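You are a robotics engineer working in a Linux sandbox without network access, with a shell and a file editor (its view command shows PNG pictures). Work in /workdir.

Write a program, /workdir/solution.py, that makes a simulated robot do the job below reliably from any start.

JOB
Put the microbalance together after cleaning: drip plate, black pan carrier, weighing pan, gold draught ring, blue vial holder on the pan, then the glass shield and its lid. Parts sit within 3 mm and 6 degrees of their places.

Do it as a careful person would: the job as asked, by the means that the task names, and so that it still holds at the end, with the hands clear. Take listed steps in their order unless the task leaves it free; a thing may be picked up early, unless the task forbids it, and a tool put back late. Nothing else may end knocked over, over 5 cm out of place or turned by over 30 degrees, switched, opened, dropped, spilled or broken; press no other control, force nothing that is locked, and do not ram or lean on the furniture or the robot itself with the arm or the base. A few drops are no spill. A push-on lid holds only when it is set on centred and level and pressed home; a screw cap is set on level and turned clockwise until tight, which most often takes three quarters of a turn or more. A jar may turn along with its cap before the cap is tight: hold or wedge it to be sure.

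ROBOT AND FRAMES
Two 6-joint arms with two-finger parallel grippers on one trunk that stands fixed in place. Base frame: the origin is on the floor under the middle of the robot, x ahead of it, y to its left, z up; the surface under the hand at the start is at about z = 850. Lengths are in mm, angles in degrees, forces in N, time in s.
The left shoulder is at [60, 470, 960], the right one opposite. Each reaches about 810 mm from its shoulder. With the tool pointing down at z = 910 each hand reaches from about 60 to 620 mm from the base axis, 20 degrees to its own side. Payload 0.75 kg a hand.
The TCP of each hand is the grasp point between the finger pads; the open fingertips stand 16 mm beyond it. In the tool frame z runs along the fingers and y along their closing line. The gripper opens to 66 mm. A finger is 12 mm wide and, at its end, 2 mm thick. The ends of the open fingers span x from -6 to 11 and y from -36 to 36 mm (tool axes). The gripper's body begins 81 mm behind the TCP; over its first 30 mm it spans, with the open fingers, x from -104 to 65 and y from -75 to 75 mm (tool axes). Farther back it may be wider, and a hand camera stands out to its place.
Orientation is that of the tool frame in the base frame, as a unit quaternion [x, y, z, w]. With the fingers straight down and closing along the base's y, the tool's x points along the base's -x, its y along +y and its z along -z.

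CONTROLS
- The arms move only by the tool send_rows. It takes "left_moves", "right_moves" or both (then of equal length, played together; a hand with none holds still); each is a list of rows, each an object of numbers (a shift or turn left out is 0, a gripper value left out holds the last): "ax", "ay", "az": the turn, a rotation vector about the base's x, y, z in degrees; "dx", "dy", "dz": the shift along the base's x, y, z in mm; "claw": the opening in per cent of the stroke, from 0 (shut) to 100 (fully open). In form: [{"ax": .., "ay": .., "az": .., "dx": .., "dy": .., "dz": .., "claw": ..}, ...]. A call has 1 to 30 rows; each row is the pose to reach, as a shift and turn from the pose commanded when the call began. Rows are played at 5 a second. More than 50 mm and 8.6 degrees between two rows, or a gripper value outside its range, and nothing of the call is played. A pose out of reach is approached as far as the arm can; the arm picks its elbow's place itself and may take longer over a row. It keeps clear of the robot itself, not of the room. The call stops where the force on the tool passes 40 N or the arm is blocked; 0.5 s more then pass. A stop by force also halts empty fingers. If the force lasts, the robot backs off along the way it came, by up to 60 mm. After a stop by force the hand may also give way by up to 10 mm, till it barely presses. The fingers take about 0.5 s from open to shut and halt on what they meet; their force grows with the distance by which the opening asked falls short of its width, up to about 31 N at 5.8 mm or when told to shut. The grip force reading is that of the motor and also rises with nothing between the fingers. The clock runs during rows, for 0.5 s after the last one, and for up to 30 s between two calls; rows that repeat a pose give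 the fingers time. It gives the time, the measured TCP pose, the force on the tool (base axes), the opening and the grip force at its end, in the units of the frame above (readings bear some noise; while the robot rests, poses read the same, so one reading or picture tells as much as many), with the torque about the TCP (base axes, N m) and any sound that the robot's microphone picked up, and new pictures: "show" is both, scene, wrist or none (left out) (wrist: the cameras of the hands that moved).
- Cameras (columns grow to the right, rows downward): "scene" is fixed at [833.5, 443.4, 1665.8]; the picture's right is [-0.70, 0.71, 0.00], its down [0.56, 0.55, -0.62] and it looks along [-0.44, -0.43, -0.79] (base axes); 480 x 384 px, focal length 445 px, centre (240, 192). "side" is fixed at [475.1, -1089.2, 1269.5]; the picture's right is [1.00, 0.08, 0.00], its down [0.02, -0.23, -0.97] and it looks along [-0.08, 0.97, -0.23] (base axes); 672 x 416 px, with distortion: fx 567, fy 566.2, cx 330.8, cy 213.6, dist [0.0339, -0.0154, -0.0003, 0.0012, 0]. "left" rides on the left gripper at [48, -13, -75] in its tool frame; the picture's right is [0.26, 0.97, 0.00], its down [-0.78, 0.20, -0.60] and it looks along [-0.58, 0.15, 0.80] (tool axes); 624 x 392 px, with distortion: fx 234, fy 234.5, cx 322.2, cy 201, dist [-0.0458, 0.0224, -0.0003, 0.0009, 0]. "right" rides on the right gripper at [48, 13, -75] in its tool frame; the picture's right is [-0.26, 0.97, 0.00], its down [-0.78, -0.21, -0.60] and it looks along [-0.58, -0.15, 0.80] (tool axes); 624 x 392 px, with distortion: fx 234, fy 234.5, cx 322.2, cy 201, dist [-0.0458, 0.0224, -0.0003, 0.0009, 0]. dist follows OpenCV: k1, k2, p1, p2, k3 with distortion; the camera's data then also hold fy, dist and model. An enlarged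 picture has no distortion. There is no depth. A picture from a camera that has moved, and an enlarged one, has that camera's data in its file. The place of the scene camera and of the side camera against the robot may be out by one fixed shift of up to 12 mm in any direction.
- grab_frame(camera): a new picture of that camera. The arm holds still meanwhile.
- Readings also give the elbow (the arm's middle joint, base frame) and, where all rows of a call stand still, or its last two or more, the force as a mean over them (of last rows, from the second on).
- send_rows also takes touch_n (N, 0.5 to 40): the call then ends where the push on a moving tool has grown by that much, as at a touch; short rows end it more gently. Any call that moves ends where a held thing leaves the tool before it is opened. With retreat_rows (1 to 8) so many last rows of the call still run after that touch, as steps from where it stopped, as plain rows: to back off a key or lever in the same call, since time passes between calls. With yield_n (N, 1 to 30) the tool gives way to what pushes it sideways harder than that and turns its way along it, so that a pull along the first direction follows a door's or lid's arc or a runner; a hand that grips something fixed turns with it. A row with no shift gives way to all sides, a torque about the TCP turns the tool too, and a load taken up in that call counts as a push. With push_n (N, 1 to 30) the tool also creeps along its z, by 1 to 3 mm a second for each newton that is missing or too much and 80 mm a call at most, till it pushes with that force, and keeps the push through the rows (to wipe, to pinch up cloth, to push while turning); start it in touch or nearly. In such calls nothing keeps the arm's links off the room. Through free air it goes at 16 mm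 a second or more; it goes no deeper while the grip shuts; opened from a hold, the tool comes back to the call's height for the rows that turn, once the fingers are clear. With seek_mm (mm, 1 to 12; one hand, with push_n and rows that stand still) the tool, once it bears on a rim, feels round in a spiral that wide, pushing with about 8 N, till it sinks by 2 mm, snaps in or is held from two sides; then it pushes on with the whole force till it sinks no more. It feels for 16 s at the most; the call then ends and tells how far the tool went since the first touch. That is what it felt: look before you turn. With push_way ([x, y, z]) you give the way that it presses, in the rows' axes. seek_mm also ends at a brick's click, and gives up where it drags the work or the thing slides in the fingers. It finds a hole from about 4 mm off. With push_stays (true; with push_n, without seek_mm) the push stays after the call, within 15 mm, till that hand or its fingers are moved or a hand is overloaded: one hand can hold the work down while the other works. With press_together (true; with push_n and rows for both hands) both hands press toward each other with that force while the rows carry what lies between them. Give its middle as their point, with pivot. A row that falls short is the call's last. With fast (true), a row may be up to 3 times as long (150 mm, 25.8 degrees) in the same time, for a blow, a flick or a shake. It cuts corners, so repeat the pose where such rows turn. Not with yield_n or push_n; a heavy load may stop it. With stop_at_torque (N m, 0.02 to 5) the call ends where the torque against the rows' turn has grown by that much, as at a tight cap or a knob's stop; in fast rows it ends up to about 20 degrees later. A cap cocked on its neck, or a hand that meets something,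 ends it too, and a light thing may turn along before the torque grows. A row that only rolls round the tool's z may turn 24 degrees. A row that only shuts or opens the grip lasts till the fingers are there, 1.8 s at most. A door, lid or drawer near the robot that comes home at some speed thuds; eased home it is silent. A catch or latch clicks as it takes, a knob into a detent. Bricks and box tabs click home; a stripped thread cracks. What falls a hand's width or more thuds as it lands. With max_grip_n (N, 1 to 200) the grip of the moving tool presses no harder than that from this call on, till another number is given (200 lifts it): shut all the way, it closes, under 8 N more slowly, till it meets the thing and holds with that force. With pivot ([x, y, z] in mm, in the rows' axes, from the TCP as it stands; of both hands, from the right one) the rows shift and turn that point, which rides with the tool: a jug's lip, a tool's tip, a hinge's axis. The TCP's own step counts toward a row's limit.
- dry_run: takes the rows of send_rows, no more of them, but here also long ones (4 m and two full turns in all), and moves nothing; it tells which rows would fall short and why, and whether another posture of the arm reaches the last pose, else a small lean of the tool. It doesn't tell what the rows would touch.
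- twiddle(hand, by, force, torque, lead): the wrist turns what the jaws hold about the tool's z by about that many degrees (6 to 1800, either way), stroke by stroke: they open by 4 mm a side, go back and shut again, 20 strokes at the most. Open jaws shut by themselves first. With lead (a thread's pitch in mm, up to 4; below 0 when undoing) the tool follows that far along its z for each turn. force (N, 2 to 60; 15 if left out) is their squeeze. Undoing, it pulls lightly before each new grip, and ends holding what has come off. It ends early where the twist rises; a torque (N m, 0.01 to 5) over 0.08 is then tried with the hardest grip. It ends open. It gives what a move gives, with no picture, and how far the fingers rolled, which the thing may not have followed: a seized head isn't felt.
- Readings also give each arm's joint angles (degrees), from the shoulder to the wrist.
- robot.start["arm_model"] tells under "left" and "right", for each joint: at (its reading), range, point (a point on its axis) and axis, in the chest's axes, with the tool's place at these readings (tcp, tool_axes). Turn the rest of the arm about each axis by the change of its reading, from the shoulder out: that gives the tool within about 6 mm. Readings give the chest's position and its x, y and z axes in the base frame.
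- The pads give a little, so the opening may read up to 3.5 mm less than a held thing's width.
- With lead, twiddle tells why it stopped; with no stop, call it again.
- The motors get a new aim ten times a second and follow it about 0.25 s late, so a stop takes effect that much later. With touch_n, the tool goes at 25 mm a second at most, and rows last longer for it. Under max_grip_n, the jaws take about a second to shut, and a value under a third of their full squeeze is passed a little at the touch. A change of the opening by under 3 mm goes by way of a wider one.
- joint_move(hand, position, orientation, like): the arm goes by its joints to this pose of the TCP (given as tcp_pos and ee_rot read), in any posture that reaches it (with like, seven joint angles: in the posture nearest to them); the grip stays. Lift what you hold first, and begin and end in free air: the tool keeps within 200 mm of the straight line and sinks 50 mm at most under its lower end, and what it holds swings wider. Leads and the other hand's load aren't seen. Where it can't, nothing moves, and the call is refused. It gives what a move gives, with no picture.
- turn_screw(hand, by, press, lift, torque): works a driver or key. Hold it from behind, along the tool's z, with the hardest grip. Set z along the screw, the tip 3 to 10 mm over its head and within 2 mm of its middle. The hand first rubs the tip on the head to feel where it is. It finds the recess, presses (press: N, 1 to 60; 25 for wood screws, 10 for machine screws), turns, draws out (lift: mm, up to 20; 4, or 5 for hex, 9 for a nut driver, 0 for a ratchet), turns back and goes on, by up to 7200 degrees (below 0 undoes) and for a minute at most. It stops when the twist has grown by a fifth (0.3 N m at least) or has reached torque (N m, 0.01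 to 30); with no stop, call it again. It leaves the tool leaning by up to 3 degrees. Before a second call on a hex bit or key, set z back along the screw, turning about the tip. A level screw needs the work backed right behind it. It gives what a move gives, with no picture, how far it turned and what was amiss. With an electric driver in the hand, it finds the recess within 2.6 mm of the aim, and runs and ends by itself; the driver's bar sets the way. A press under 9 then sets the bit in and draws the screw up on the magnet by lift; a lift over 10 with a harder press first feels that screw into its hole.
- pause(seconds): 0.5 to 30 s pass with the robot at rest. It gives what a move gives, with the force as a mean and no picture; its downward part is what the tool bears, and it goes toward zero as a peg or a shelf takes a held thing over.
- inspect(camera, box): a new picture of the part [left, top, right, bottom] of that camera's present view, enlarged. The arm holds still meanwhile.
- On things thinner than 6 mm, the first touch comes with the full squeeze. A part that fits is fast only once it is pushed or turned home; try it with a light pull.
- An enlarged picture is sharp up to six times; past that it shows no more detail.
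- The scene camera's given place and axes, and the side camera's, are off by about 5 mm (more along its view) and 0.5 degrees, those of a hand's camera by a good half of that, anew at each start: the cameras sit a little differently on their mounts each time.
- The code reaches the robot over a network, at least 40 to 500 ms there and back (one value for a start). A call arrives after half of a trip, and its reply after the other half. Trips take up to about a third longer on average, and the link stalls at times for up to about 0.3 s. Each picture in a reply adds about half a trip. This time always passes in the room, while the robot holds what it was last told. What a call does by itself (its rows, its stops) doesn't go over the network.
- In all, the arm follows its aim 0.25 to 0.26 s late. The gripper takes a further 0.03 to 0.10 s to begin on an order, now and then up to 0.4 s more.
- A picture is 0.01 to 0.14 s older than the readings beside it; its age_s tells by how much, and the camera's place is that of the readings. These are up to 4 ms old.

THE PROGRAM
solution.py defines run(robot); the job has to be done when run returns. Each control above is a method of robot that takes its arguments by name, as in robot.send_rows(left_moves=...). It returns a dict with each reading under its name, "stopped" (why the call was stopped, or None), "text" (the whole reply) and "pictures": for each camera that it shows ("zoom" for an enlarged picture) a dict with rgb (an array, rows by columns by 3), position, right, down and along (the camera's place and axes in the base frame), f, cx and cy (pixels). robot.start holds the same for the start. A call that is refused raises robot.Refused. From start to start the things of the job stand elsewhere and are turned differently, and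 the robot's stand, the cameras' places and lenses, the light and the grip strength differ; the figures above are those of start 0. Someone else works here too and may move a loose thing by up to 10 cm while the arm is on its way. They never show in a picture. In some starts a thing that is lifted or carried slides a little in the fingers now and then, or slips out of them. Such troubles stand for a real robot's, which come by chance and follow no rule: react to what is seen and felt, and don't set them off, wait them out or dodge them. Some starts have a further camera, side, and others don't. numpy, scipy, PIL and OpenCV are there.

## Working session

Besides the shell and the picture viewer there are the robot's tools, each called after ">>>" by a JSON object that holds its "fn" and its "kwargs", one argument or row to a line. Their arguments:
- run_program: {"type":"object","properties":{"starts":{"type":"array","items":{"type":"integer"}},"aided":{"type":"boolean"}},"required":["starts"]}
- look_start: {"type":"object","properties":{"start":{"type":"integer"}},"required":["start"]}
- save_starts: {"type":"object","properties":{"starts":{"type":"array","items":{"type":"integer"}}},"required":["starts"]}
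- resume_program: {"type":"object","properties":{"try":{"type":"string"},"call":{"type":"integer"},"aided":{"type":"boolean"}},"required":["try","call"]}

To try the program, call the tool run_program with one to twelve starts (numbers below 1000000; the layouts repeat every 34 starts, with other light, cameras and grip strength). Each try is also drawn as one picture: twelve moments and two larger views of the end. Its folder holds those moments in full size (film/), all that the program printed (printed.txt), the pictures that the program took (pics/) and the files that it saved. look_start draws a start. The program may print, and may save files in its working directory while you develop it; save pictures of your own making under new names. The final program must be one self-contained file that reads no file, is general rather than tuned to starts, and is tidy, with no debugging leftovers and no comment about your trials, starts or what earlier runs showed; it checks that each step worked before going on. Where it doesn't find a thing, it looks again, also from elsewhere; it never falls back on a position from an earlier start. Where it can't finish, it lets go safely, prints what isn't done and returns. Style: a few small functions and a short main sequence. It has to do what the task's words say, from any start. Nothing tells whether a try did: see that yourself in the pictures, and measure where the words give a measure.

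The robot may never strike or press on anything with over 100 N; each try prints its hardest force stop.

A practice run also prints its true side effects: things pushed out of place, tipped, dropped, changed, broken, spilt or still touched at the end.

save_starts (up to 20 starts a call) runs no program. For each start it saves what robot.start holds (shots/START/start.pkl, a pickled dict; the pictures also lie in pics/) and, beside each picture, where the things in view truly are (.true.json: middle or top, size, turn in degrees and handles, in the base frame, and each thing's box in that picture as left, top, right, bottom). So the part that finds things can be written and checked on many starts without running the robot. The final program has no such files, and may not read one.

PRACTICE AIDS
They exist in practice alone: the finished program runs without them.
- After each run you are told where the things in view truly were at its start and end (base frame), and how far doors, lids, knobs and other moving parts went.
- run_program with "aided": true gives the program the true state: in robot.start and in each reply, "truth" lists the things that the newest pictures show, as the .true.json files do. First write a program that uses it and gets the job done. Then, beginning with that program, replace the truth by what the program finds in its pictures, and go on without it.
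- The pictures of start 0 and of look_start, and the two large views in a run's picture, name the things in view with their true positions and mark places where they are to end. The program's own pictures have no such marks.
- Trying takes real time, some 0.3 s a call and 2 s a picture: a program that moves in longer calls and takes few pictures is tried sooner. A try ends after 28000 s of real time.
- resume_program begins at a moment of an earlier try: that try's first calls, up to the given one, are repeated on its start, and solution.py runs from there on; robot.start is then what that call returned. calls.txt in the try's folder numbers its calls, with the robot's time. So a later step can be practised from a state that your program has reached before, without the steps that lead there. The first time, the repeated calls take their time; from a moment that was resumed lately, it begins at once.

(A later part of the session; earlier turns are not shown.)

View /workdir/view/a.png

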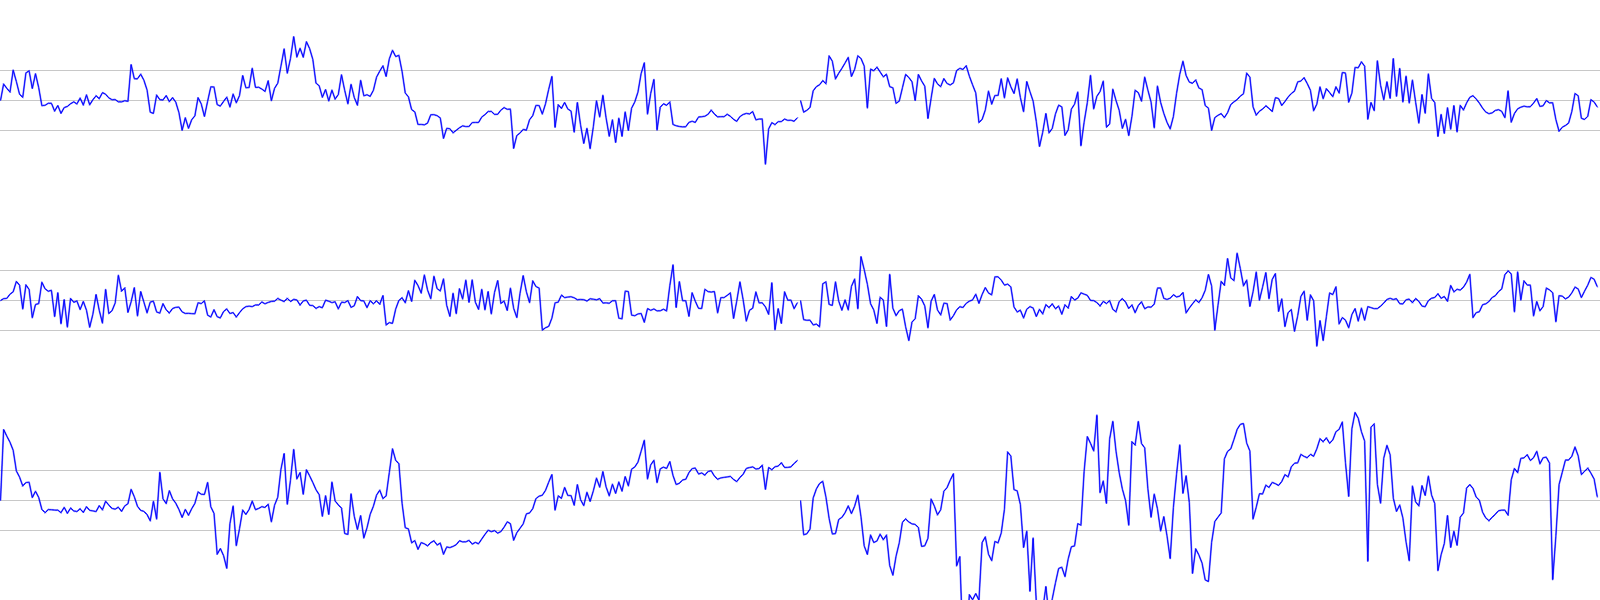

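```bash
cd /workdir && python - <<'E'
import pickle,numpy as np
np.set_printoptions(suppress=True,precision=5,linewidth=200)
L=pickle.load(open('runs/007_start5/log.pkl','rb'))
st=L[0][1]
print(st['arm_model']['right'])
print({k:v for k,v in st['pictures']['left'].items() if k!='rgb'})
print({k:v for k,v in st['pictures']['scene'].items() if k!='rgb'})
p=[e for e in L if e[0]=='pic'][3]
print({k:v for k,v in p[2].items() if k!='rgb'}); print(p[3]['left_tcp_pos'],p[3]['left_ee_rot'])
L=pickle.load(open('runs/006_start5/log.pkl','rb'))
p=[e for e in L if e[0]=='pic'][3]
print({k:v for k,v in p[2].items() if k!='rgb'})
print(st.keys())
E
cat dev/f2.py | head -50; cat dev/o1.py; df -h /workdir | tail -1
```

```text
{'at': [61.37, 24.16, 0.0, 51.97, -0.04, 104.6, 61.26], 'range': [[-175.0, 175.0], [-104.0, 70.0], [0.0, 0.0], [2.0, 178.0], [-175.0, 175.0], [-105.0, 126.0], [-175.0, 175.0]], 'point': [[60.0, -470.0, -48.1], [60.0, -470.0, 0.0], [60.0, -470.0, 0.0], [144.9, -314.5, 249.3], [237.9, -144.1, 297.3], [284.4, -58.9, 321.3], [283.9, -60.1, 216.5]], 'axis': [[0.0, 0.0, 1.0], [-0.8777, 0.4792, 0.0], [0.0, 0.0, 0.0], [-0.8777, 0.4792, 0.0], [0.4652, 0.8521, 0.2397], [-0.8776, 0.4793, -0.0007], [-0.0054, -0.0115, -0.9999]], 'slides': [False, False, False, False, False, False, False], 'tcp': [283.4, -61.2, 121.5], 'tool_axes': [[-1.0, -0.001, 0.0046], [-0.001, 0.9999, -0.0115], [-0.0046, -0.0115, -0.9999]]}
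{'position': array([ 229.3,  208.5, 1215.8]), 'right': array([-0.2554,  0.9667,  0.0118]), 'down': array([0.7808, 0.1991, 0.5922]), 'along': array([ 0.5703,  0.1605, -0.8057]), 'f': 234.0, 'cx': 322.2, 'cy': 201.0, 'fy': 234.5, 'dist': array([-0.0458,  0.0224, -0.0003,  0.0009,  0.    ]), 'model': 'radial', 'age_s': 0.028}
{'position': array([ 783.9,  713.1, 1473.8]), 'right': array([-0.8014,  0.5982,  0.    ]), 'down': array([ 0.3639,  0.4876, -0.7936]), 'along': array([-0.4747, -0.636 , -0.6084]), 'f': 499.0, 'cx': 240.0, 'cy': 192.0, 'age_s': 0.027}
{'position': array([ 397. ,  179.8, 1024.2]), 'right': array([ 0.4459,  0.8844, -0.1377]), 'down': array([ 0.4305, -0.077 ,  0.8993]), 'along': array([ 0.7848, -0.4603, -0.4151]), 'f': 363.5, 'cx': 329.1, 'cy': 318.2, 'age_s': 0.025}
[465.4, 138.6, 983.1] [0.327, 0.91, -0.092, 0.238]
{'position': array([ 783.9,  713.1, 1473.8]), 'right': array([-0.8014,  0.5982,  0.    ]), 'down': array([ 0.3639,  0.4876, -0.7936]), 'along': array([-0.4747, -0.636 , -0.6084]), 'f': 4060.0, 'cx': -32.5, 'cy': 33.4, 'age_s': 0.048}
dict_keys(['stopped', 'text', 'time_s', 'left_tcp_pos', 'left_ee_rot', 'left_wrist_force', 'left_torque', 'left_gripper_width', 'left_grip_force', 'left_joint angles', 'left_elbow', 'right_tcp_pos', 'right_ee_rot', 'right_wrist_force', 'right_torque', 'right_gripper_width', 'right_grip_force', 'right_joint angles', 'right_elbow', 'chest position', 'chest axes', 'truth', 'pictures', 'arm_model'])
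import sys,pickle; sys.path[:0]=['dev','tools']
from kin import *; from vis import *; from mont import mont
np.set_printoptions(suppress=True,linewidth=200,precision=2)
def mount(h):
    s=1 if h=='left' else -1
    u,_,vt=np.linalg.svd(np.array([[0.2562*s,-0.7755,-0.577],[0.9666,0.2055*s,0.1529*s],[0,-0.597,0.8023]]))
    return pose([48.2,-12.8*s,-74.6],u@vt)
LN=np.array([[[7,0.1,10.2],[-.8,-.1,9.7]],[[-1.56,-.15,10],[-22,4.5,-40]],[[7.7,2.3,9],[12.6,15.4,-17.5]],[[1.4,2,-8.5],[-8,4,-35]],[[1.8,2,-8.5],[5,3.5,-25]]])+[-2,0,5.]
def fingers(w,par): 
    A=LN+[0,w/2,0]; return Body('f',np.eye(4),lines=np.vstack([A,A*[1,-1,1]]),parent=par)
sets=[]
for s in (5,17):
    L=pickle.load(open(f'runs/007_start{s}/log.pkl','rb')); cam=Frame(mount('left'))
    sets.append((cam,'left',[(View(e[2],cam),e[3]['left_gripper_width']) for e in L if e[0]=='pic' and e[4] in('claw100','claw75','claw50','claw25')]))
for s in range(40):
    t=pickle.load(open(f'shots/{s}/start.pkl','rb'))
    for h in('left','right'):
        cam=Frame(mount(h)); sets.append((cam,h,[(View(t['pictures'][h],cam),66)]))
START={id(sets[0][0]):np.array([-4,3.4,2.6]),id(sets[1][0]):np.array([0,-.6,-3.1])}
def init(ss):
  for cam,h,V in ss:
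    b=fingers(66,None); cam.local=mount(h)
    cam.local[:3,3]+=START.get(id(cam),0)
    q=fit([V[0][0]],[b],[],[(cam,basis(3,tilt=.2),cam.T[:3,3])],stages=((25,400),(12,200),(4,1)),px=3)
def bundle(sets,sgs):
  NG=LN.size; K=NG+6*len(sets)
  for sg in sgs:
    H=np.zeros((K,K)); g=np.zeros(K); tot=[]
    for i in range(len(LN)):
        t=unit(LN[i,1]-LN[i,0])
        for e in (0,1): j=i*6+e*3; H[j:j+3,j:j+3]+=1e4*np.outer(t,t)+np.eye(3)*.1
    for si,(cam,h,V) in enumerate(sets):
        o=NG+6*si; Bm=basis(2.5,tilt=.2); M0=mount(h)
        H[range(o,o+6),range(o,o+6)]+=1; g[o:o+6]-=np.r_[Rot.from_matrix(cam.T[:3,:3]@M0[:3,:3].T).as_rotvec(),(cam.T-M0)[:3,3]]/np.diag(Bm)
        for v,w in V:
            b=fingers(w,None); S=v.sample([b],[],3)[0]
            d,wt=v.peaks(S['uv'],S['n'],12); e=wt*np.exp(-.5*(d/sg)**2); k=e.argmax(1); r=np.arange(len(k)); ww=e[r,k]; dd=d[r,k]
            J=np.zeros((len(k),NG+6)); J[:,NG:]=jac(S,[(cam,Bm,cam.T[:3,3])])
            for i,(_,j,_) in enumerate(S['I']):
                A,B=b.lines[j]; t=(S['X'][i]-A)@(B-A)/((B-A)@(B-A)); gg=S['g'][i]*([1,-1,1] if j>=len(LN) else 1); j%=len(LN)
                J[i,j*6:j*6+3]=gg*(1-t); J[i,j*6+3:j*6+6]=gg*t
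            ii=np.r_[np.arange(NG),o+np.arange(6)]
            H[np.ix_(ii,ii)]+=J.T@(J*ww[:,None]); g[ii]+=J.T@(ww*dd); tot.append(ww.mean())
    x=np.linalg.solve(H,g); LN[:]+=x[:NG].reshape(LN.shape)
    for si,(cam,h,V) in enumerate(sets):
        t=Bm@x[NG+6*si:NG+6*si+6]; cam.put(twist(t[:3],t[3:],cam.T[:3,3].copy())@cam.T)
  print(np.mean(tot),LN.round(2).tolist())
for c,h,V in sets[:2]: c.local[:3,3]+=START[id(c)]
bundle(sets[:2],[3,3,2,2,1.5,1,1])
init(sets[2:]); bundle(sets,[3,3,2,2,1.5,1,1,1])
import sys,pickle,glob,itertools; sys.path[:0]=['dev','tools']
from kin import *; from vis import *; from geo import GEO; from mont import mont
G,starts=pickle.load(open('dev/bundle.pkl','rb'))
def box(x,y,z): return np.array(list(itertools.product(x,y,z)),float)
ims=[]
house=np.vstack([box((-116,60),(-64,64),(5,)),box((-116,),(-64,64),(20,)),box((-64,60),(-64,64),(51,))])
H=[house,box((75,125),(-232,-168),(235,345)),box((115,200),(-230,900),(0,45)),box((115,160),(-230,-170),(0,700)),box((-290,115),(-800,900),(0,-1))]
for k,s in ((3,32),(2,26),(4,5)):
  cams,B,V,P0=starts[k]; st=pickle.load(open(f'runs/006_start{s}/log.pkl','rb'))[0][1]; T=B['microbalance'].T
  for c in cams:
    v=View(st['pictures'][c],cams[c]); sc=1.5; im=cv2.resize(v.rgb[:,:,::-1],None,fx=sc,fy=sc)
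    for h,col in zip(H,[(0,255,0),(0,0,255),(255,0,0),(255,0,255),(0,255,255)]):
        for a,b in itertools.combinations(h,2):
            if (a!=b).sum()==1:
                X=apply(T,np.linspace(a,b,30)); uv,z=v.project(X); uv=uv[z>100]
                if len(uv): cv2.polylines(im,[((uv+.5)*sc).astype(np.int32)],False,col,1)
    ims.append(im)
cv2.imwrite('view/a.png',mont(ims,2))
/dev/vda        252G  1.9G   80G   3% /
```

```bash
mkdir -p /workdir/src && cd /workdir && cat > src/1_shapes.py <<'E'
"""Puts the microbalance together.

The parts are bodies of revolution whose edges are fitted to the cameras' pictures. The same fit tells where
a hand truly is and how a part sits in it; between two looks the arm goes by its own readings.
Lengths are in mm and angles in degrees. A part's origin is the middle of its foot.
"""
import itertools
from collections import namedtuple

import cv2
import numpy as np
from numpy.linalg import inv, norm
from scipy.spatial import ConvexHull
from scipy.spatial.transform import Rotation


def box(xs, ys, zs):
    return np.array(list(itertools.product(xs, ys, zs)), float)


# ---------------------------------------------------------------- what things look like

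BENCH_Z = 850.0

# outlines: sections (radius, height). hover, entry, seat: heights of the foot over the bench when it is clear of
# the parts below, when it comes into its fit and when it is home. wall, pad: radius and height at which it is
# gripped. width, jaw: its thickness there, and the opening that goes round it.
Shape = namedtuple('Shape', 'outlines hover entry seat wall pad width jaw')
SHAPES = {
    'drip plate': Shape([[(9.5, 0), (42, 0), (42, 14), (40, 14), (40, 2.5), (27.8, 2.5), (27.8, 7), (26.5, 8.5),
                          (9.5, 8.5)]], 100, 63, 52, 41, 10, 2, 13),
    'pan carrier': Shape([[(0, 0), (9, 0), (9, 15), (19, 15), (19, 23), (18, 24), (0, 24)]],
                         100, 86, 68, 0, 20, 38, 52),
    'weighing pan': Shape([[(0, 0), (25, 0), (25, 14), (24, 15), (20, 15), (19, 13.5), (19, 11), (0, 11)]],
                          106, 92, 84, 0, 9, 50, 62),
    'draught ring': Shape([[(28.5, 0), (31.5, 0), (31.5, 46), (29.5, 46), (28.5, 45)]],
                          113, 61, 54.5, 0, 33, 63, 66),
    'vial holder': Shape([[(0, 0), (18, 0), (18, 4), (10, 4), (10, 40), (7.5, 40), (6.5, 39), (6.5, 6), (0, 6)]],
                         115, 99, 95, 0, 27, 20, 34),
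    'glass shield': Shape([[(44.8, 0), (48.2, 0), (48.2, 6), (44.8, 6)],
                           [(44.8, 94), (48.2, 94), (48.2, 100), (44.8, 100)]], 114, 60, 52, 46.5, 92, 3.4, 18),
    'shield lid': Shape([[(0, 0), (40, 0), (40, 7), (50, 7), (50, 10), (49, 11), (9, 11), (9, 18), (12, 18),
                          (12, 32), (11, 33), (0, 33)]], 166, 152, 145, 0, 24, 24, 38),
}

# The balance and the fume cell behind it, from the foot of the balance's pin; its display faces -x.
BALANCE = [[(0, 51), (53, 51), (53, 59), (50.2, 59), (48.7, 57.5), (48.7, 52), (9, 52), (9, 61), (7, 63), (3, 63),
            (3, 85), (2, 86), (0, 86)]]
HOUSING = np.vstack([box([-116], [-64, 64], [5, 20]), box([-64, 60], [-64, 64], [5, 50.9])])
FIXTURES = [HOUSING, box([-400, 200], [-900, 900], [-50, 0]), box([115, 200], [-900, 900], [0, 700]),
            box([75, 125], [-232, -168], [245, 345])]
WORKTOP = np.array([[-285, -380], [115, 420]])

# The hand, in the tool frame. A finger is given as if the gripper were shut.
FINGER = np.vstack([box([-1.2, 8.5], [0, 2.4], [15.4]), box([-11, 14.5], [2.7, 14], [-12]),
                    box([-23, 30], [6, 26], [-45]), box([-27, 30], [6, 30], [-75])])
FINGER_EDGES = np.array([[[5, -0.1, 15.45], [-1, 0, 15.35]], [[-1.53, -0.06, 14.27], [-19.81, 4.98, -36.55]],
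                         [[8.59, 2.45, 14.64], [14.12, 14.1, -12.44]], [[1.49, 2, -4.23], [-7.97, 4.57, -30.67]],
                         [[2.47, 1.92, -2.99], [5.66, 3.57, -19.48]]])
PALM = [box([-37, 37], [-55, 55], [-100, -78]), box([-30, 30], [-30, 30], [-215, -100]),
        box([-104, -30], [-24, 24], [-150, -85])]
HAND_CAMERA = box([37, 66], [-26, 26], [-100, -68])
PAD = np.array([4.0, 0, 12])
STROKE = 66.0


E
cat > src/2_geometry.py <<'E'
# ---------------------------------------------------------------- geometry

def pose(place=(0, 0, 0), axes=np.eye(3)):
    T = np.eye(4)
    T[:3, :3], T[:3, 3] = axes, place
    return T


def apply(T, points):
    return np.asarray(points, float) @ T[:3, :3].T + T[:3, 3]


def unit(v):
    return v / (norm(v, axis=-1, keepdims=True) + 1e-12)


def euler(order, *angles):
    return Rotation.from_euler(order, angles, degrees=True).as_matrix()


def turn_between(A, B):
    """The rotation vector that takes the axes of pose A to those of pose B."""
    return Rotation.from_matrix(B[:3, :3] @ A[:3, :3].T).as_rotvec(degrees=True)


def twist(turn, shift, pivot):
    R = Rotation.from_rotvec(turn, degrees=True).as_matrix()
    return pose(pivot + shift - R @ pivot, R)


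def raised(T, by):
    return pose((0, 0, by)) @ T


def lean(T):
    return float(np.degrees(np.arccos(min(1, T[2, 2]))))


def circle(radius, z, step):
    a = np.linspace(0, 2 * np.pi, max(12, int(2 * np.pi * radius / step)), endpoint=False)
    return np.c_[radius * np.cos(a), radius * np.sin(a), np.full_like(a, z)]


def faces(points):
    return np.unique(ConvexHull(points).equations.round(6), axis=0)


def skin(hulls, step=9):
    """Points spread over convex hulls."""
    points = np.vstack([np.linspace(a, b, 30) for hull in hulls for a, b in itertools.combinations(hull, 2)])
    depth = np.min([(points @ f[:, :3].T + f[:, 3]).max(1) for f in map(faces, hulls)], axis=0)
    points = points[depth > -0.5]
    return points[np.unique((points / step).round(), axis=0, return_index=True)[1]]


class Frame:
    """A pose, which may ride on another frame."""

    def __init__(self, local=np.eye(4), parent=None):
        self.local, self.parent = np.array(local), parent

    @property
    def T(self):
        return self.parent.T @ self.local if self.parent else self.local

    @property
    def place(self):
        return self.T[:3, 3].copy()

    def put(self, T):
        self.local = inv(self.parent.T) @ T if self.parent else np.array(T)

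    def attach(self, parent):
        T, self.parent = self.T, parent
        self.put(T)

    def rides_on(self, other):
        return self is other or bool(self.parent and self.parent.rides_on(other))


class Body(Frame):
    """A solid of revolved outlines and convex hulls, with straight edges on it."""

    def __init__(self, outlines=(), hulls=(), lines=(), parent=None):
        super().__init__(parent=parent)
        self.outlines = [np.array(outline, float) for outline in outlines]
        self.hulls = [faces(hull) for hull in hulls]
        self.lines = lines
        self.corners = np.vstack([*hulls, *(circle(r, z, 15) for o in self.outlines for r, z in o)])

    def edges(self, eye, step):
        """Points along the edges and contours as seen from the eye, and their tangents, in the body's frame."""
        points, tangents, lines = [], [], list(self.lines)
        far, bearing = norm(eye[:2]), np.arctan2(eye[1], eye[0])
        for outline in self.outlines:
            out = unit(np.roll(outline, -1, 0) - outline)[:, ::-1] * [1, -1]
            outline = outline + 0.03 * unit(out + np.roll(out, 1, 0))
            for (r, z), (r2, z2), normal in zip(outline, np.roll(outline, -1, 0), out):
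                if r > 1:
                    points.append(circle(r, z, step))
                    tangents.append(np.cross([0, 0, 1], points[-1]) / r)
                if normal[0] > 0.99 and z2 - z > 2.5 and far > r:
                    for a in bearing + np.arccos(r / far) * np.array([-1, 1]):
                        lines.append([[q * np.cos(a), q * np.sin(a), h] for q, h in ((r + 0.02, z), (r2 + 0.02, z2))])
        for a, b in np.array(lines):
            count = max(1, int(norm(b - a) / step))
            points.append(np.linspace(a, b, 2 * count + 1)[1::2])
            tangents.append(np.tile(unit(b - a), (count, 1)))
        return np.vstack(points), np.vstack(tangents)

    def hides(self, points, eye):
        """Which of the points this body hides from the eye."""
        points, eye = apply(inv(self.T), points), apply(inv(self.T), eye)
        middle = self.corners.mean(0)
        near = norm(np.cross(unit(eye - points), eye - middle), axis=1) < norm(self.corners - middle, axis=1).max() + 2
        p, d = points[near], eye - points[near]
        hit = np.zeros(len(p), bool)
        for f in self.hulls:
            slope = d @ f[:, :3].T + 1e-9
            t = -(p @ f[:, :3].T + f[:, 3]) / slope
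            hit |= np.where(slope < 0, t, 0).max(1).clip(0) < np.where(slope > 0, t, 1).min(1).clip(None, 1)
        dd, pd, pp = ((u[:, :2] * v[:, :2]).sum(1, keepdims=True) for u, v in ((d, d), (p, d), (p, p)))
        for outline in self.outlines:
            (r, z), (dr, dz) = outline.T, (np.roll(outline, -1, 0) - outline + [0, 1e-6]).T
            t, dt = (z - p[:, 2:]) / (d[:, 2:] + 1e-9), dz / (d[:, 2:] + 1e-9)
            a, b, c = dd * dt ** 2 - dr ** 2 + 1e-15, (dd * t + pd) * dt - r * dr, dd * t ** 2 + 2 * pd * t + pp - r ** 2
            root = np.sqrt((b * b - a * c).clip(0))
            for u in ((-b - root) / a, (-b + root) / a):
                hit |= ((root > 0) & (u >= 0) & (u <= 1) & (t + u * dt > 0) & (t + u * dt < 1)).any(1)
        near[near] = hit
        return near

    def distance(self, points):
        """How far points keep from the revolved part of the body, counting all under its top as solid."""
        p = apply(inv(self.T), points)
        r, corners = norm(p[..., :2], axis=-1), np.vstack(self.outlines)
        steps = [c for c in corners if not ((corners >= c - [1.5, 1.5]).all(1) & (corners.sum(1) > c.sum())).any()]
        return np.min([np.maximum(r - radius, p[..., 2] - z) for radius, z in steps], axis=0)


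class Part(Body):
    def __init__(self, name):
        self.name, self.shape = name, SHAPES[name]
        super().__init__(self.shape.outlines)
        self.radius, self.height = np.vstack(self.outlines).max(0)


E
cat > src/3_vision.py <<'E'
# ---------------------------------------------------------------- fitting bodies to pictures

Edges = namedtuple('Edges', 'view body points pixels normals pull')
Freedom = namedtuple('Freedom', 'frame moves pivot')
RANDOM = np.random.default_rng(0)


def picture_pose(picture):
    u, _, v = np.linalg.svd(np.c_[picture['right'], picture['down'], picture['along']])
    return pose(picture['position'], u @ v)


class View:
    """A picture without distortion, its gradients and the frame of the camera that took it."""

    def __init__(self, picture, camera):
        self.camera, self.f, self.rgb = camera, picture['f'], picture['rgb']
        self.centre = np.array([picture['cx'], picture['cy']]) - 0.5
        self.size = np.array(self.rgb.shape[1::-1])
        if picture.get('dist') is not None:
            lens, ideal = (np.array([[self.f, 0, self.centre[0]], [0, fy, self.centre[1]], [0, 0, 1]])
                           for fy in (picture['fy'], self.f))
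            maps = cv2.initUndistortRectifyMap(lens, np.array(picture['dist'], float), None, ideal,
                                               self.rgb.shape[1::-1], cv2.CV_32FC1)
            self.rgb = cv2.remap(self.rgb, *maps, cv2.INTER_CUBIC, borderMode=cv2.BORDER_REPLICATE)
        self.tone = cv2.GaussianBlur(np.sqrt(self.rgb.astype(np.float32) + 10) * 22, (0, 0), 0.8)
        self.gx, self.gy = cv2.Scharr(self.tone, -1, 1, 0) / 32, cv2.Scharr(self.tone, -1, 0, 1) / 32
        self.noise = max(0.3, float(np.percentile(np.sqrt((self.gx ** 2 + self.gy ** 2).mean(2)), 30)))

    def project(self, points):
        p = apply(inv(self.camera.T), points)
        depth = p[..., 2].clip(1)
        return self.centre + self.f * p[..., :2] / depth[..., None], depth

    def edges(self, body, solids, spacing):
        """The edges of a body that should show here. `pull` is the pixels across an edge per mm of shift."""
        T, axes, eye = body.T, self.camera.T[:3, :3], self.camera.place
        step = max(0.7, spacing * norm(apply(T, body.corners.mean(0)) - eye) / self.f)
        points, tangents = body.edges(apply(inv(T), eye), step)
        points, tangents = apply(T, points), tangents @ T[:3, :3].T
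        pixels, depth = self.project(points)
        shown = (depth > 10) & (pixels > 2).all(1) & (pixels < self.size - 3).all(1)
        for solid in solids:
            if shown.any():
                shown[shown] = ~solid.hides(points[shown], eye)
        across = np.cross(points - eye, tangents)[shown] @ axes
        across /= norm(across[:, :2], axis=1, keepdims=True) + 1e-12
        pull = across @ axes.T * (self.f / depth[shown])[:, None]
        return Edges(self, body, points[shown], pixels[shown], across[:, :2], pull)

    def peaks(self, edges, reach):
        """Offsets and strengths of the picture's edges that run along the given ones, within `reach` pixels."""
        steps = np.arange(-reach - 1, reach + 2)
        x, y = np.float32(edges.pixels.T[..., None] + edges.normals.T[..., None] * steps)
        gx, gy = (cv2.remap(g, x, y, cv2.INTER_LINEAR) for g in (self.gx, self.gy))
        nx, ny = np.float32(edges.normals.T[..., None, None])
        across, along = (np.sqrt((g ** 2).mean(2)) for g in (gx * nx + gy * ny, gx * ny - gy * nx))
        before, here, after = across[:, :-2], across[:, 1:-1], across[:, 2:]
        clear = (here - 1.5 * along[:, 1:-1] - self.noise).clip(0) * ((here > before) & (here >= after))
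        offset = steps[1:-1] + (clear > 0) * 0.5 * (before - after) / np.minimum(before - 2 * here + after, -1e-6)
        best = np.argsort(-clear, axis=1)[:, :max(4, reach // 4)]
        return (np.take_along_axis(a, best, 1) for a in (np.float32(offset), clear / (clear + 3 * self.noise)))


def free(frame, shift=0.0, tilt=0.0, lift=None, yaw=None, pivot=None):
    """Lets a fit move a frame; the numbers are the likely errors of its present pose."""
    spread = np.array([tilt, tilt, tilt if yaw is None else yaw, shift, shift, shift if lift is None else lift], float)
    return Freedom(frame, np.diag(spread)[:, spread > 0], frame.place if pivot is None else pivot)


def slopes(edges, freedoms):
    """Pixels across each edge for a unit step of each freedom."""
    return np.hstack([(edges.body.rides_on(frame) - edges.view.camera.rides_on(frame))
                      * np.c_[np.radians(np.cross(edges.points - pivot, edges.pull)), edges.pull] @ moves
                      for frame, moves, pivot in freedoms])


def best_step(J, offsets, strengths, reach, count, done, gain=0.15):
    """Anneals `count` random guesses; gives the step that lays most edges on peaks, and each edge's support."""
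    size, rows, grid = J.shape[1], np.arange(len(J)), np.arange(-reach, reach + 0.1, 0.5, dtype=np.float32)

    def scatter(n, pixels):
        spread = inv(np.eye(size) + J.T @ J / len(J) * min(size, 6) / pixels ** 2)
        return RANDOM.standard_normal((n, size)) @ np.linalg.cholesky(spread).T

    x = np.vstack([np.zeros(size), scatter(count - 1, reach / 1.5)])
    for width in np.geomspace(max(reach / 6, 1), 0.8, 4 if count > 1 else 2).tolist():
        near = strengths[:, None] * np.exp(-0.5 * ((grid[:, None] - offsets[:, None]) / width) ** 2)
        weights, aims = near.max(2), np.take_along_axis(offsets, near.argmax(2), 1)
        weights[:, [0, -1]] = 0
        for _ in range(4):
            moved = np.float32(x) @ J.T
            at = np.rint((moved + reach) * 2).astype(int).clip(0, 4 * reach)
            w = weights[rows, at]
            score = gain * w.sum(1) - 0.5 * ((x + done) ** 2).sum(1)
            stiff = np.eye(size) + gain / width ** 2 * ((w[:, None] * J.T) @ J)
            force = gain / width ** 2 * (w * (aims[rows, at] - moved)) @ J - (x + done)
            x = x + np.linalg.solve(stiff, force[..., None])[..., 0]
        order = np.argsort(-score)
        step, support, keep = x[order[0]], w[order[0]], x[order[:max(1, count // 6)]]
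        x = np.vstack([keep, np.repeat(keep, 2, 0) + scatter(2 * len(keep), 3 * width)]) if count > 1 else keep
    return step, support, inv(stiff[order[0]])


def fit(views, bodies, solids, freedoms, reach, spacing=5):
    """Moves the free frames till the bodies' edges lie on those of the pictures, up to `reach` pixels away."""
    done = np.zeros(sum(f.moves.shape[1] for f in freedoms))
    stages = [(r, min(400, 8 * r)) for r in (reach, reach // 3, reach // 8) if r > 5] + [(4, 1), (3, 1)]
    for reach, count in stages:
        seen = [view.edges(body, solids, spacing * (1 + (reach > 30))) for view in views for body in bodies]
        seen = [edges for edges in seen if len(edges.points)]
        if not seen:
            return
        J = np.float32(np.vstack([slopes(edges, freedoms) for edges in seen]))
        offsets, strengths = map(np.vstack, zip(*(edges.view.peaks(edges, reach) for edges in seen)))
        step, _, cov = best_step(J, offsets, strengths, reach, count, done)
        done += step
        for frame, moves, pivot in freedoms:
            motion, step = moves @ step[:moves.shape[1]], step[moves.shape[1]:]
            frame.put(twist(motion[:3], motion[3:], pivot) @ frame.T)
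    return cov


def match(views, body, solids):
    """The share of the body's unhidden edges that the pictures bear out, and how many edge points that covers."""
    support = [np.zeros(0)]
    for view in views:
        edges = view.edges(body, solids, 4)
        if len(edges.points):
            offsets, strengths = view.peaks(edges, 3)
            support.append((strengths * np.exp(-0.5 * offsets ** 2)).max(1))
    support = np.concatenate(support)
    return float(support.sum() / (len(support) + 5)), len(support)


class Camera(Frame):
    def __init__(self, robot, name, parent=None):
        super().__init__(parent=parent)
        self.robot, self.name = robot, name
        self.put(picture_pose(robot.start['pictures'][name]))
        self.first = View(robot.start['pictures'][name], self)

    def look(self, points=None, margin=8):
        """A new picture, enlarged on the given points with a margin in pixels."""
        size = self.first.size
        pixels = np.array([(0, 0), size]) if points is None else self.first.project(points)[0].clip(0, size)
        low, high = pixels.min(0), pixels.max(0)
        span = size * np.clip(((high - low + 2 * margin) / size).max(), 1 / 6, 1)
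        corner = np.clip((low + high - span) / 2, 0, size - span)
        reply = self.robot.inspect(camera=self.name, box=[int(v) for v in (*corner, *(corner + span))])
        return View(reply['pictures']['zoom'], self)


E
cat > src/4_arm.py <<'E'
# ---------------------------------------------------------------- the arms

PLAY = np.array([0.15, 1.05, 0.28, 0.2, 0.15, 0.2])  # by so much a joint's command leads it before it moves
SLACK = np.array([0.02, 0.05, 0.06, 0.1, 0.1, 0.3])  # smaller moves are not worth making


class Stopped(Exception):
    """A move was cut short."""


class Arm:
    """One arm. Its joints are: turn, shoulder, elbow (both from upright), forearm roll, wrist pitch, tool roll."""

    def __init__(self, robot, side):
        self.robot, self.side = robot, side
        model = robot.start['arm_model'][side]
        chain = np.array([model['point'][1], model['point'][3], model['point'][5], model['tcp']])
        self.shoulder = chain[0] + robot.start['chest position']
        self.upper, self.fore, self.hand = norm(np.diff(chain, axis=0), axis=1)
        self.read = Frame()
        self.tool = Frame(parent=self.read)
        self.fingers = [Body(hulls=[FINGER * [1, s, 1]], lines=FINGER_EDGES * [1, s, 1], parent=self.tool)
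                        for s in (1, -1)]
        self.links = [Body(hulls=[box([-35, 35], [-35, 35], [0, length])]) for length in (self.upper, self.fore)]
        self.solids = self.fingers + self.links + [Body(hulls=PALM, parent=self.tool)]
        self.lead, self.load = np.zeros(6), None
        self.note(robot.start)
        self.camera = Camera(robot, side, self.tool)

    def note(self, reply):
        axes = Rotation.from_quat(reply[self.side + '_ee_rot']).as_matrix()
        self.read.local = pose(reply[self.side + '_tcp_pos'], axes)
        self.opening = reply[self.side + '_gripper_width']
        self.q = self.joints(self.tool.T)
        for finger, s in zip(self.fingers, (1, -1)):
            finger.local = pose((0, s * self.opening / 2, 0))
        for link, T in zip(self.links, self.chain(self.q)):
            link.local = T

    def chain(self, q):
        """The poses of the upper arm, the forearm and the tool as it would be read."""
        upper = pose(self.shoulder, euler('ZY', q[0], q[1]))
        fore = upper @ pose((0, 0, self.upper), euler('ZY', 0, q[2]))
        return upper, fore, fore @ pose((0, 0, self.fore), euler('ZYZ', *q[3:])) @ pose((0, 0, self.hand))

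    def true_pose(self, q):
        return self.chain(q)[2] @ self.tool.local

    def wrist(self, T):
        return apply(T @ inv(self.tool.local), (0, 0, -self.hand)) - self.shoulder

    def joints(self, T):
        """The joint angles that truly bring the tool to T, or as near as the arm reaches."""
        x, y, z = self.wrist(T)
        a, b = self.upper, self.fore
        bend = np.arccos(np.clip((x * x + y * y + z * z - a * a - b * b) / (2 * a * b), -1, 1))
        rise = np.arctan2(np.hypot(x, y), z) - np.arctan2(b * np.sin(bend), a + b * np.cos(bend))
        q = np.degrees([np.arctan2(y, x), rise, bend])
        R = euler('ZY', q[0], q[1] + q[2]).T @ (T @ inv(self.tool.local))[:3, :3]
        return np.r_[q, np.degrees([np.arctan2(R[1, 2], R[0, 2]), np.arccos(R[2, 2]), np.arctan2(R[2, 1], -R[2, 0])])]

    def within_reach(self, T, limit=592):
        """T, drawn in level toward the shoulder if the arm would be overstretched."""
        wrist = self.wrist(T)
        excess = norm(wrist[:2]) - np.sqrt(max(0, limit ** 2 - wrist[2] ** 2))
        return pose((*(-max(0, excess) * unit(wrist[:2])), 0)) @ T

    def line(self, start, end):
        """Joint angles along the straight way between two poses."""
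        turn, shift = turn_between(start, end), (end - start)[:3, 3]
        parts = np.linspace(0, 1, int(norm(shift) / 25) + 2)[1:]
        return [self.joints(self.within_reach(twist(turn * t, shift * t, start[:3, 3]) @ start)) for t in parts]

    def send(self, rows, **options):
        reply = self.robot.send_rows(**{self.side + '_moves': rows}, **options)
        self.note(reply)
        if reply['stopped']:
            self.lead = np.zeros(6)
            raise Stopped(reply['stopped'])

    def drive(self, path, step=30):
        """Takes the joints through the path, each led by its play. The shoulder always arrives from above."""
        if path[-1][1] < [self.q, *path][-2][1] - SLACK[1]:
            path = [*path[:-1], path[-1] - [0, 1, 0, 0, 0, 0], path[-1]]
        aims, q, lead = [self.q + self.lead], self.q, self.lead
        for target in path:
            lead = np.where(abs(target - q) > SLACK, np.sign(target - q) * PLAY, lead)
            aims += [q + lead, target + lead]
            q = target
        poses = [self.chain(aims[0])[2]]
        for a, b in zip(aims, aims[1:]):
            fine = [self.chain(q)[2] for q in np.linspace(a, b, 5)]
            count = max(max(norm((B - A)[:3, 3]) / step, norm(turn_between(A, B)) / 6) for A, B in zip(fine, fine[1:]))
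            poses += [self.chain(q)[2] for q in np.linspace(a, b, int(4 * count + 1.99))[1:]]
        poses += [poses[-1]] * 2
        for i in range(0, len(poses) - 1, 30):
            origin, rest = poses[i], poses[i + 1:i + 31]
            steps = [np.r_[(T - origin)[:3, 3], turn_between(origin, T)].tolist() for T in rest]
            self.send([dict(zip(('dx', 'dy', 'dz', 'ax', 'ay', 'az'), s)) for s in steps])
        self.lead = np.clip(aims[-1] - self.q, -PLAY, PLAY)
        self.lead = np.where((abs(self.q - path[-1]) < abs(aims[0] - path[-1]) - 2 * PLAY), lead, self.lead)

    def settle(self, goal, point=PAD, across=0.6, height=1.5, tries=5):
        """Brings a point of the tool to where the goal pose has it, by the readings. Tells whether it got there."""
        for attempt in range(tries + 1):
            T = self.tool.T
            miss, turn = apply(goal, point) - apply(T, point), norm(turn_between(T, goal))
            trace('  settle', miss, round(turn, 1))  #DBG
            if norm(miss[:2]) < across and abs(miss[2]) < height and turn < 1.5:
                return True
            if attempt < tries:
                self.drive(self.line(T, goal if turn > 1 else pose(miss) @ T), step=8)
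        return False

    def jaws(self, opening):
        self.send([{'claw': float(np.clip(100 * opening / STROKE, 0, 100))}] * 3)


E
python - <<'E'
import os
os.chdir('/workdir')
src=''.join(open('src/'+f).read() for f in sorted(os.listdir('src')) if f.endswith('.py'))
exec(src)
import pickle,types
st=pickle.load(open('shots/5/start.pkl','rb'))
r=types.SimpleNamespace(start=st)
for s in('left','right'):
    a=Arm(r,s); print(a.q.round(1),st[s+'_joint angles'],abs(a.chain(a.q)[2]-a.read.T).max(),a.upper,a.fore,a.hand); print(a.camera.local.round(3))
print(len(skin([FINGER])),len(skin(PALM+[HAND_CAMERA],14)))
E
```

```text
[-4.890e+01  7.900e+00  6.700e+01  1.000e-01  1.058e+02 -4.890e+01] [48.9, -3.3, 0.0, 78.2, 0.0, 105.8, 48.8] 1.1368683772161603e-13 305.82174546621104 299.92910829060924 199.7156478596507
[[ 2.5500e-01 -7.7700e-01 -5.7500e-01  4.7745e+01]
 [ 9.6700e-01  2.0500e-01  1.5200e-01 -1.2758e+01]
 [-1.0000e-03 -5.9500e-01  8.0400e-01 -7.4146e+01]
 [ 0.0000e+00  0.0000e+00  0.0000e+00  1.0000e+00]]
[ 61.3  35.5  40.5  -0.  104.7  61.2] [61.4, 24.2, 0.0, 52.0, 0.0, 104.6, 61.3] 1.0658141036401503e-13 305.84105349020757 299.95934724558924 199.81574012074228
[[ -0.257  -0.775  -0.577  48.521]
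 [  0.966  -0.206  -0.153  12.902]
 [ -0.     -0.597   0.802 -74.47 ]
 [  0.      0.      0.      1.   ]]
135 310
```

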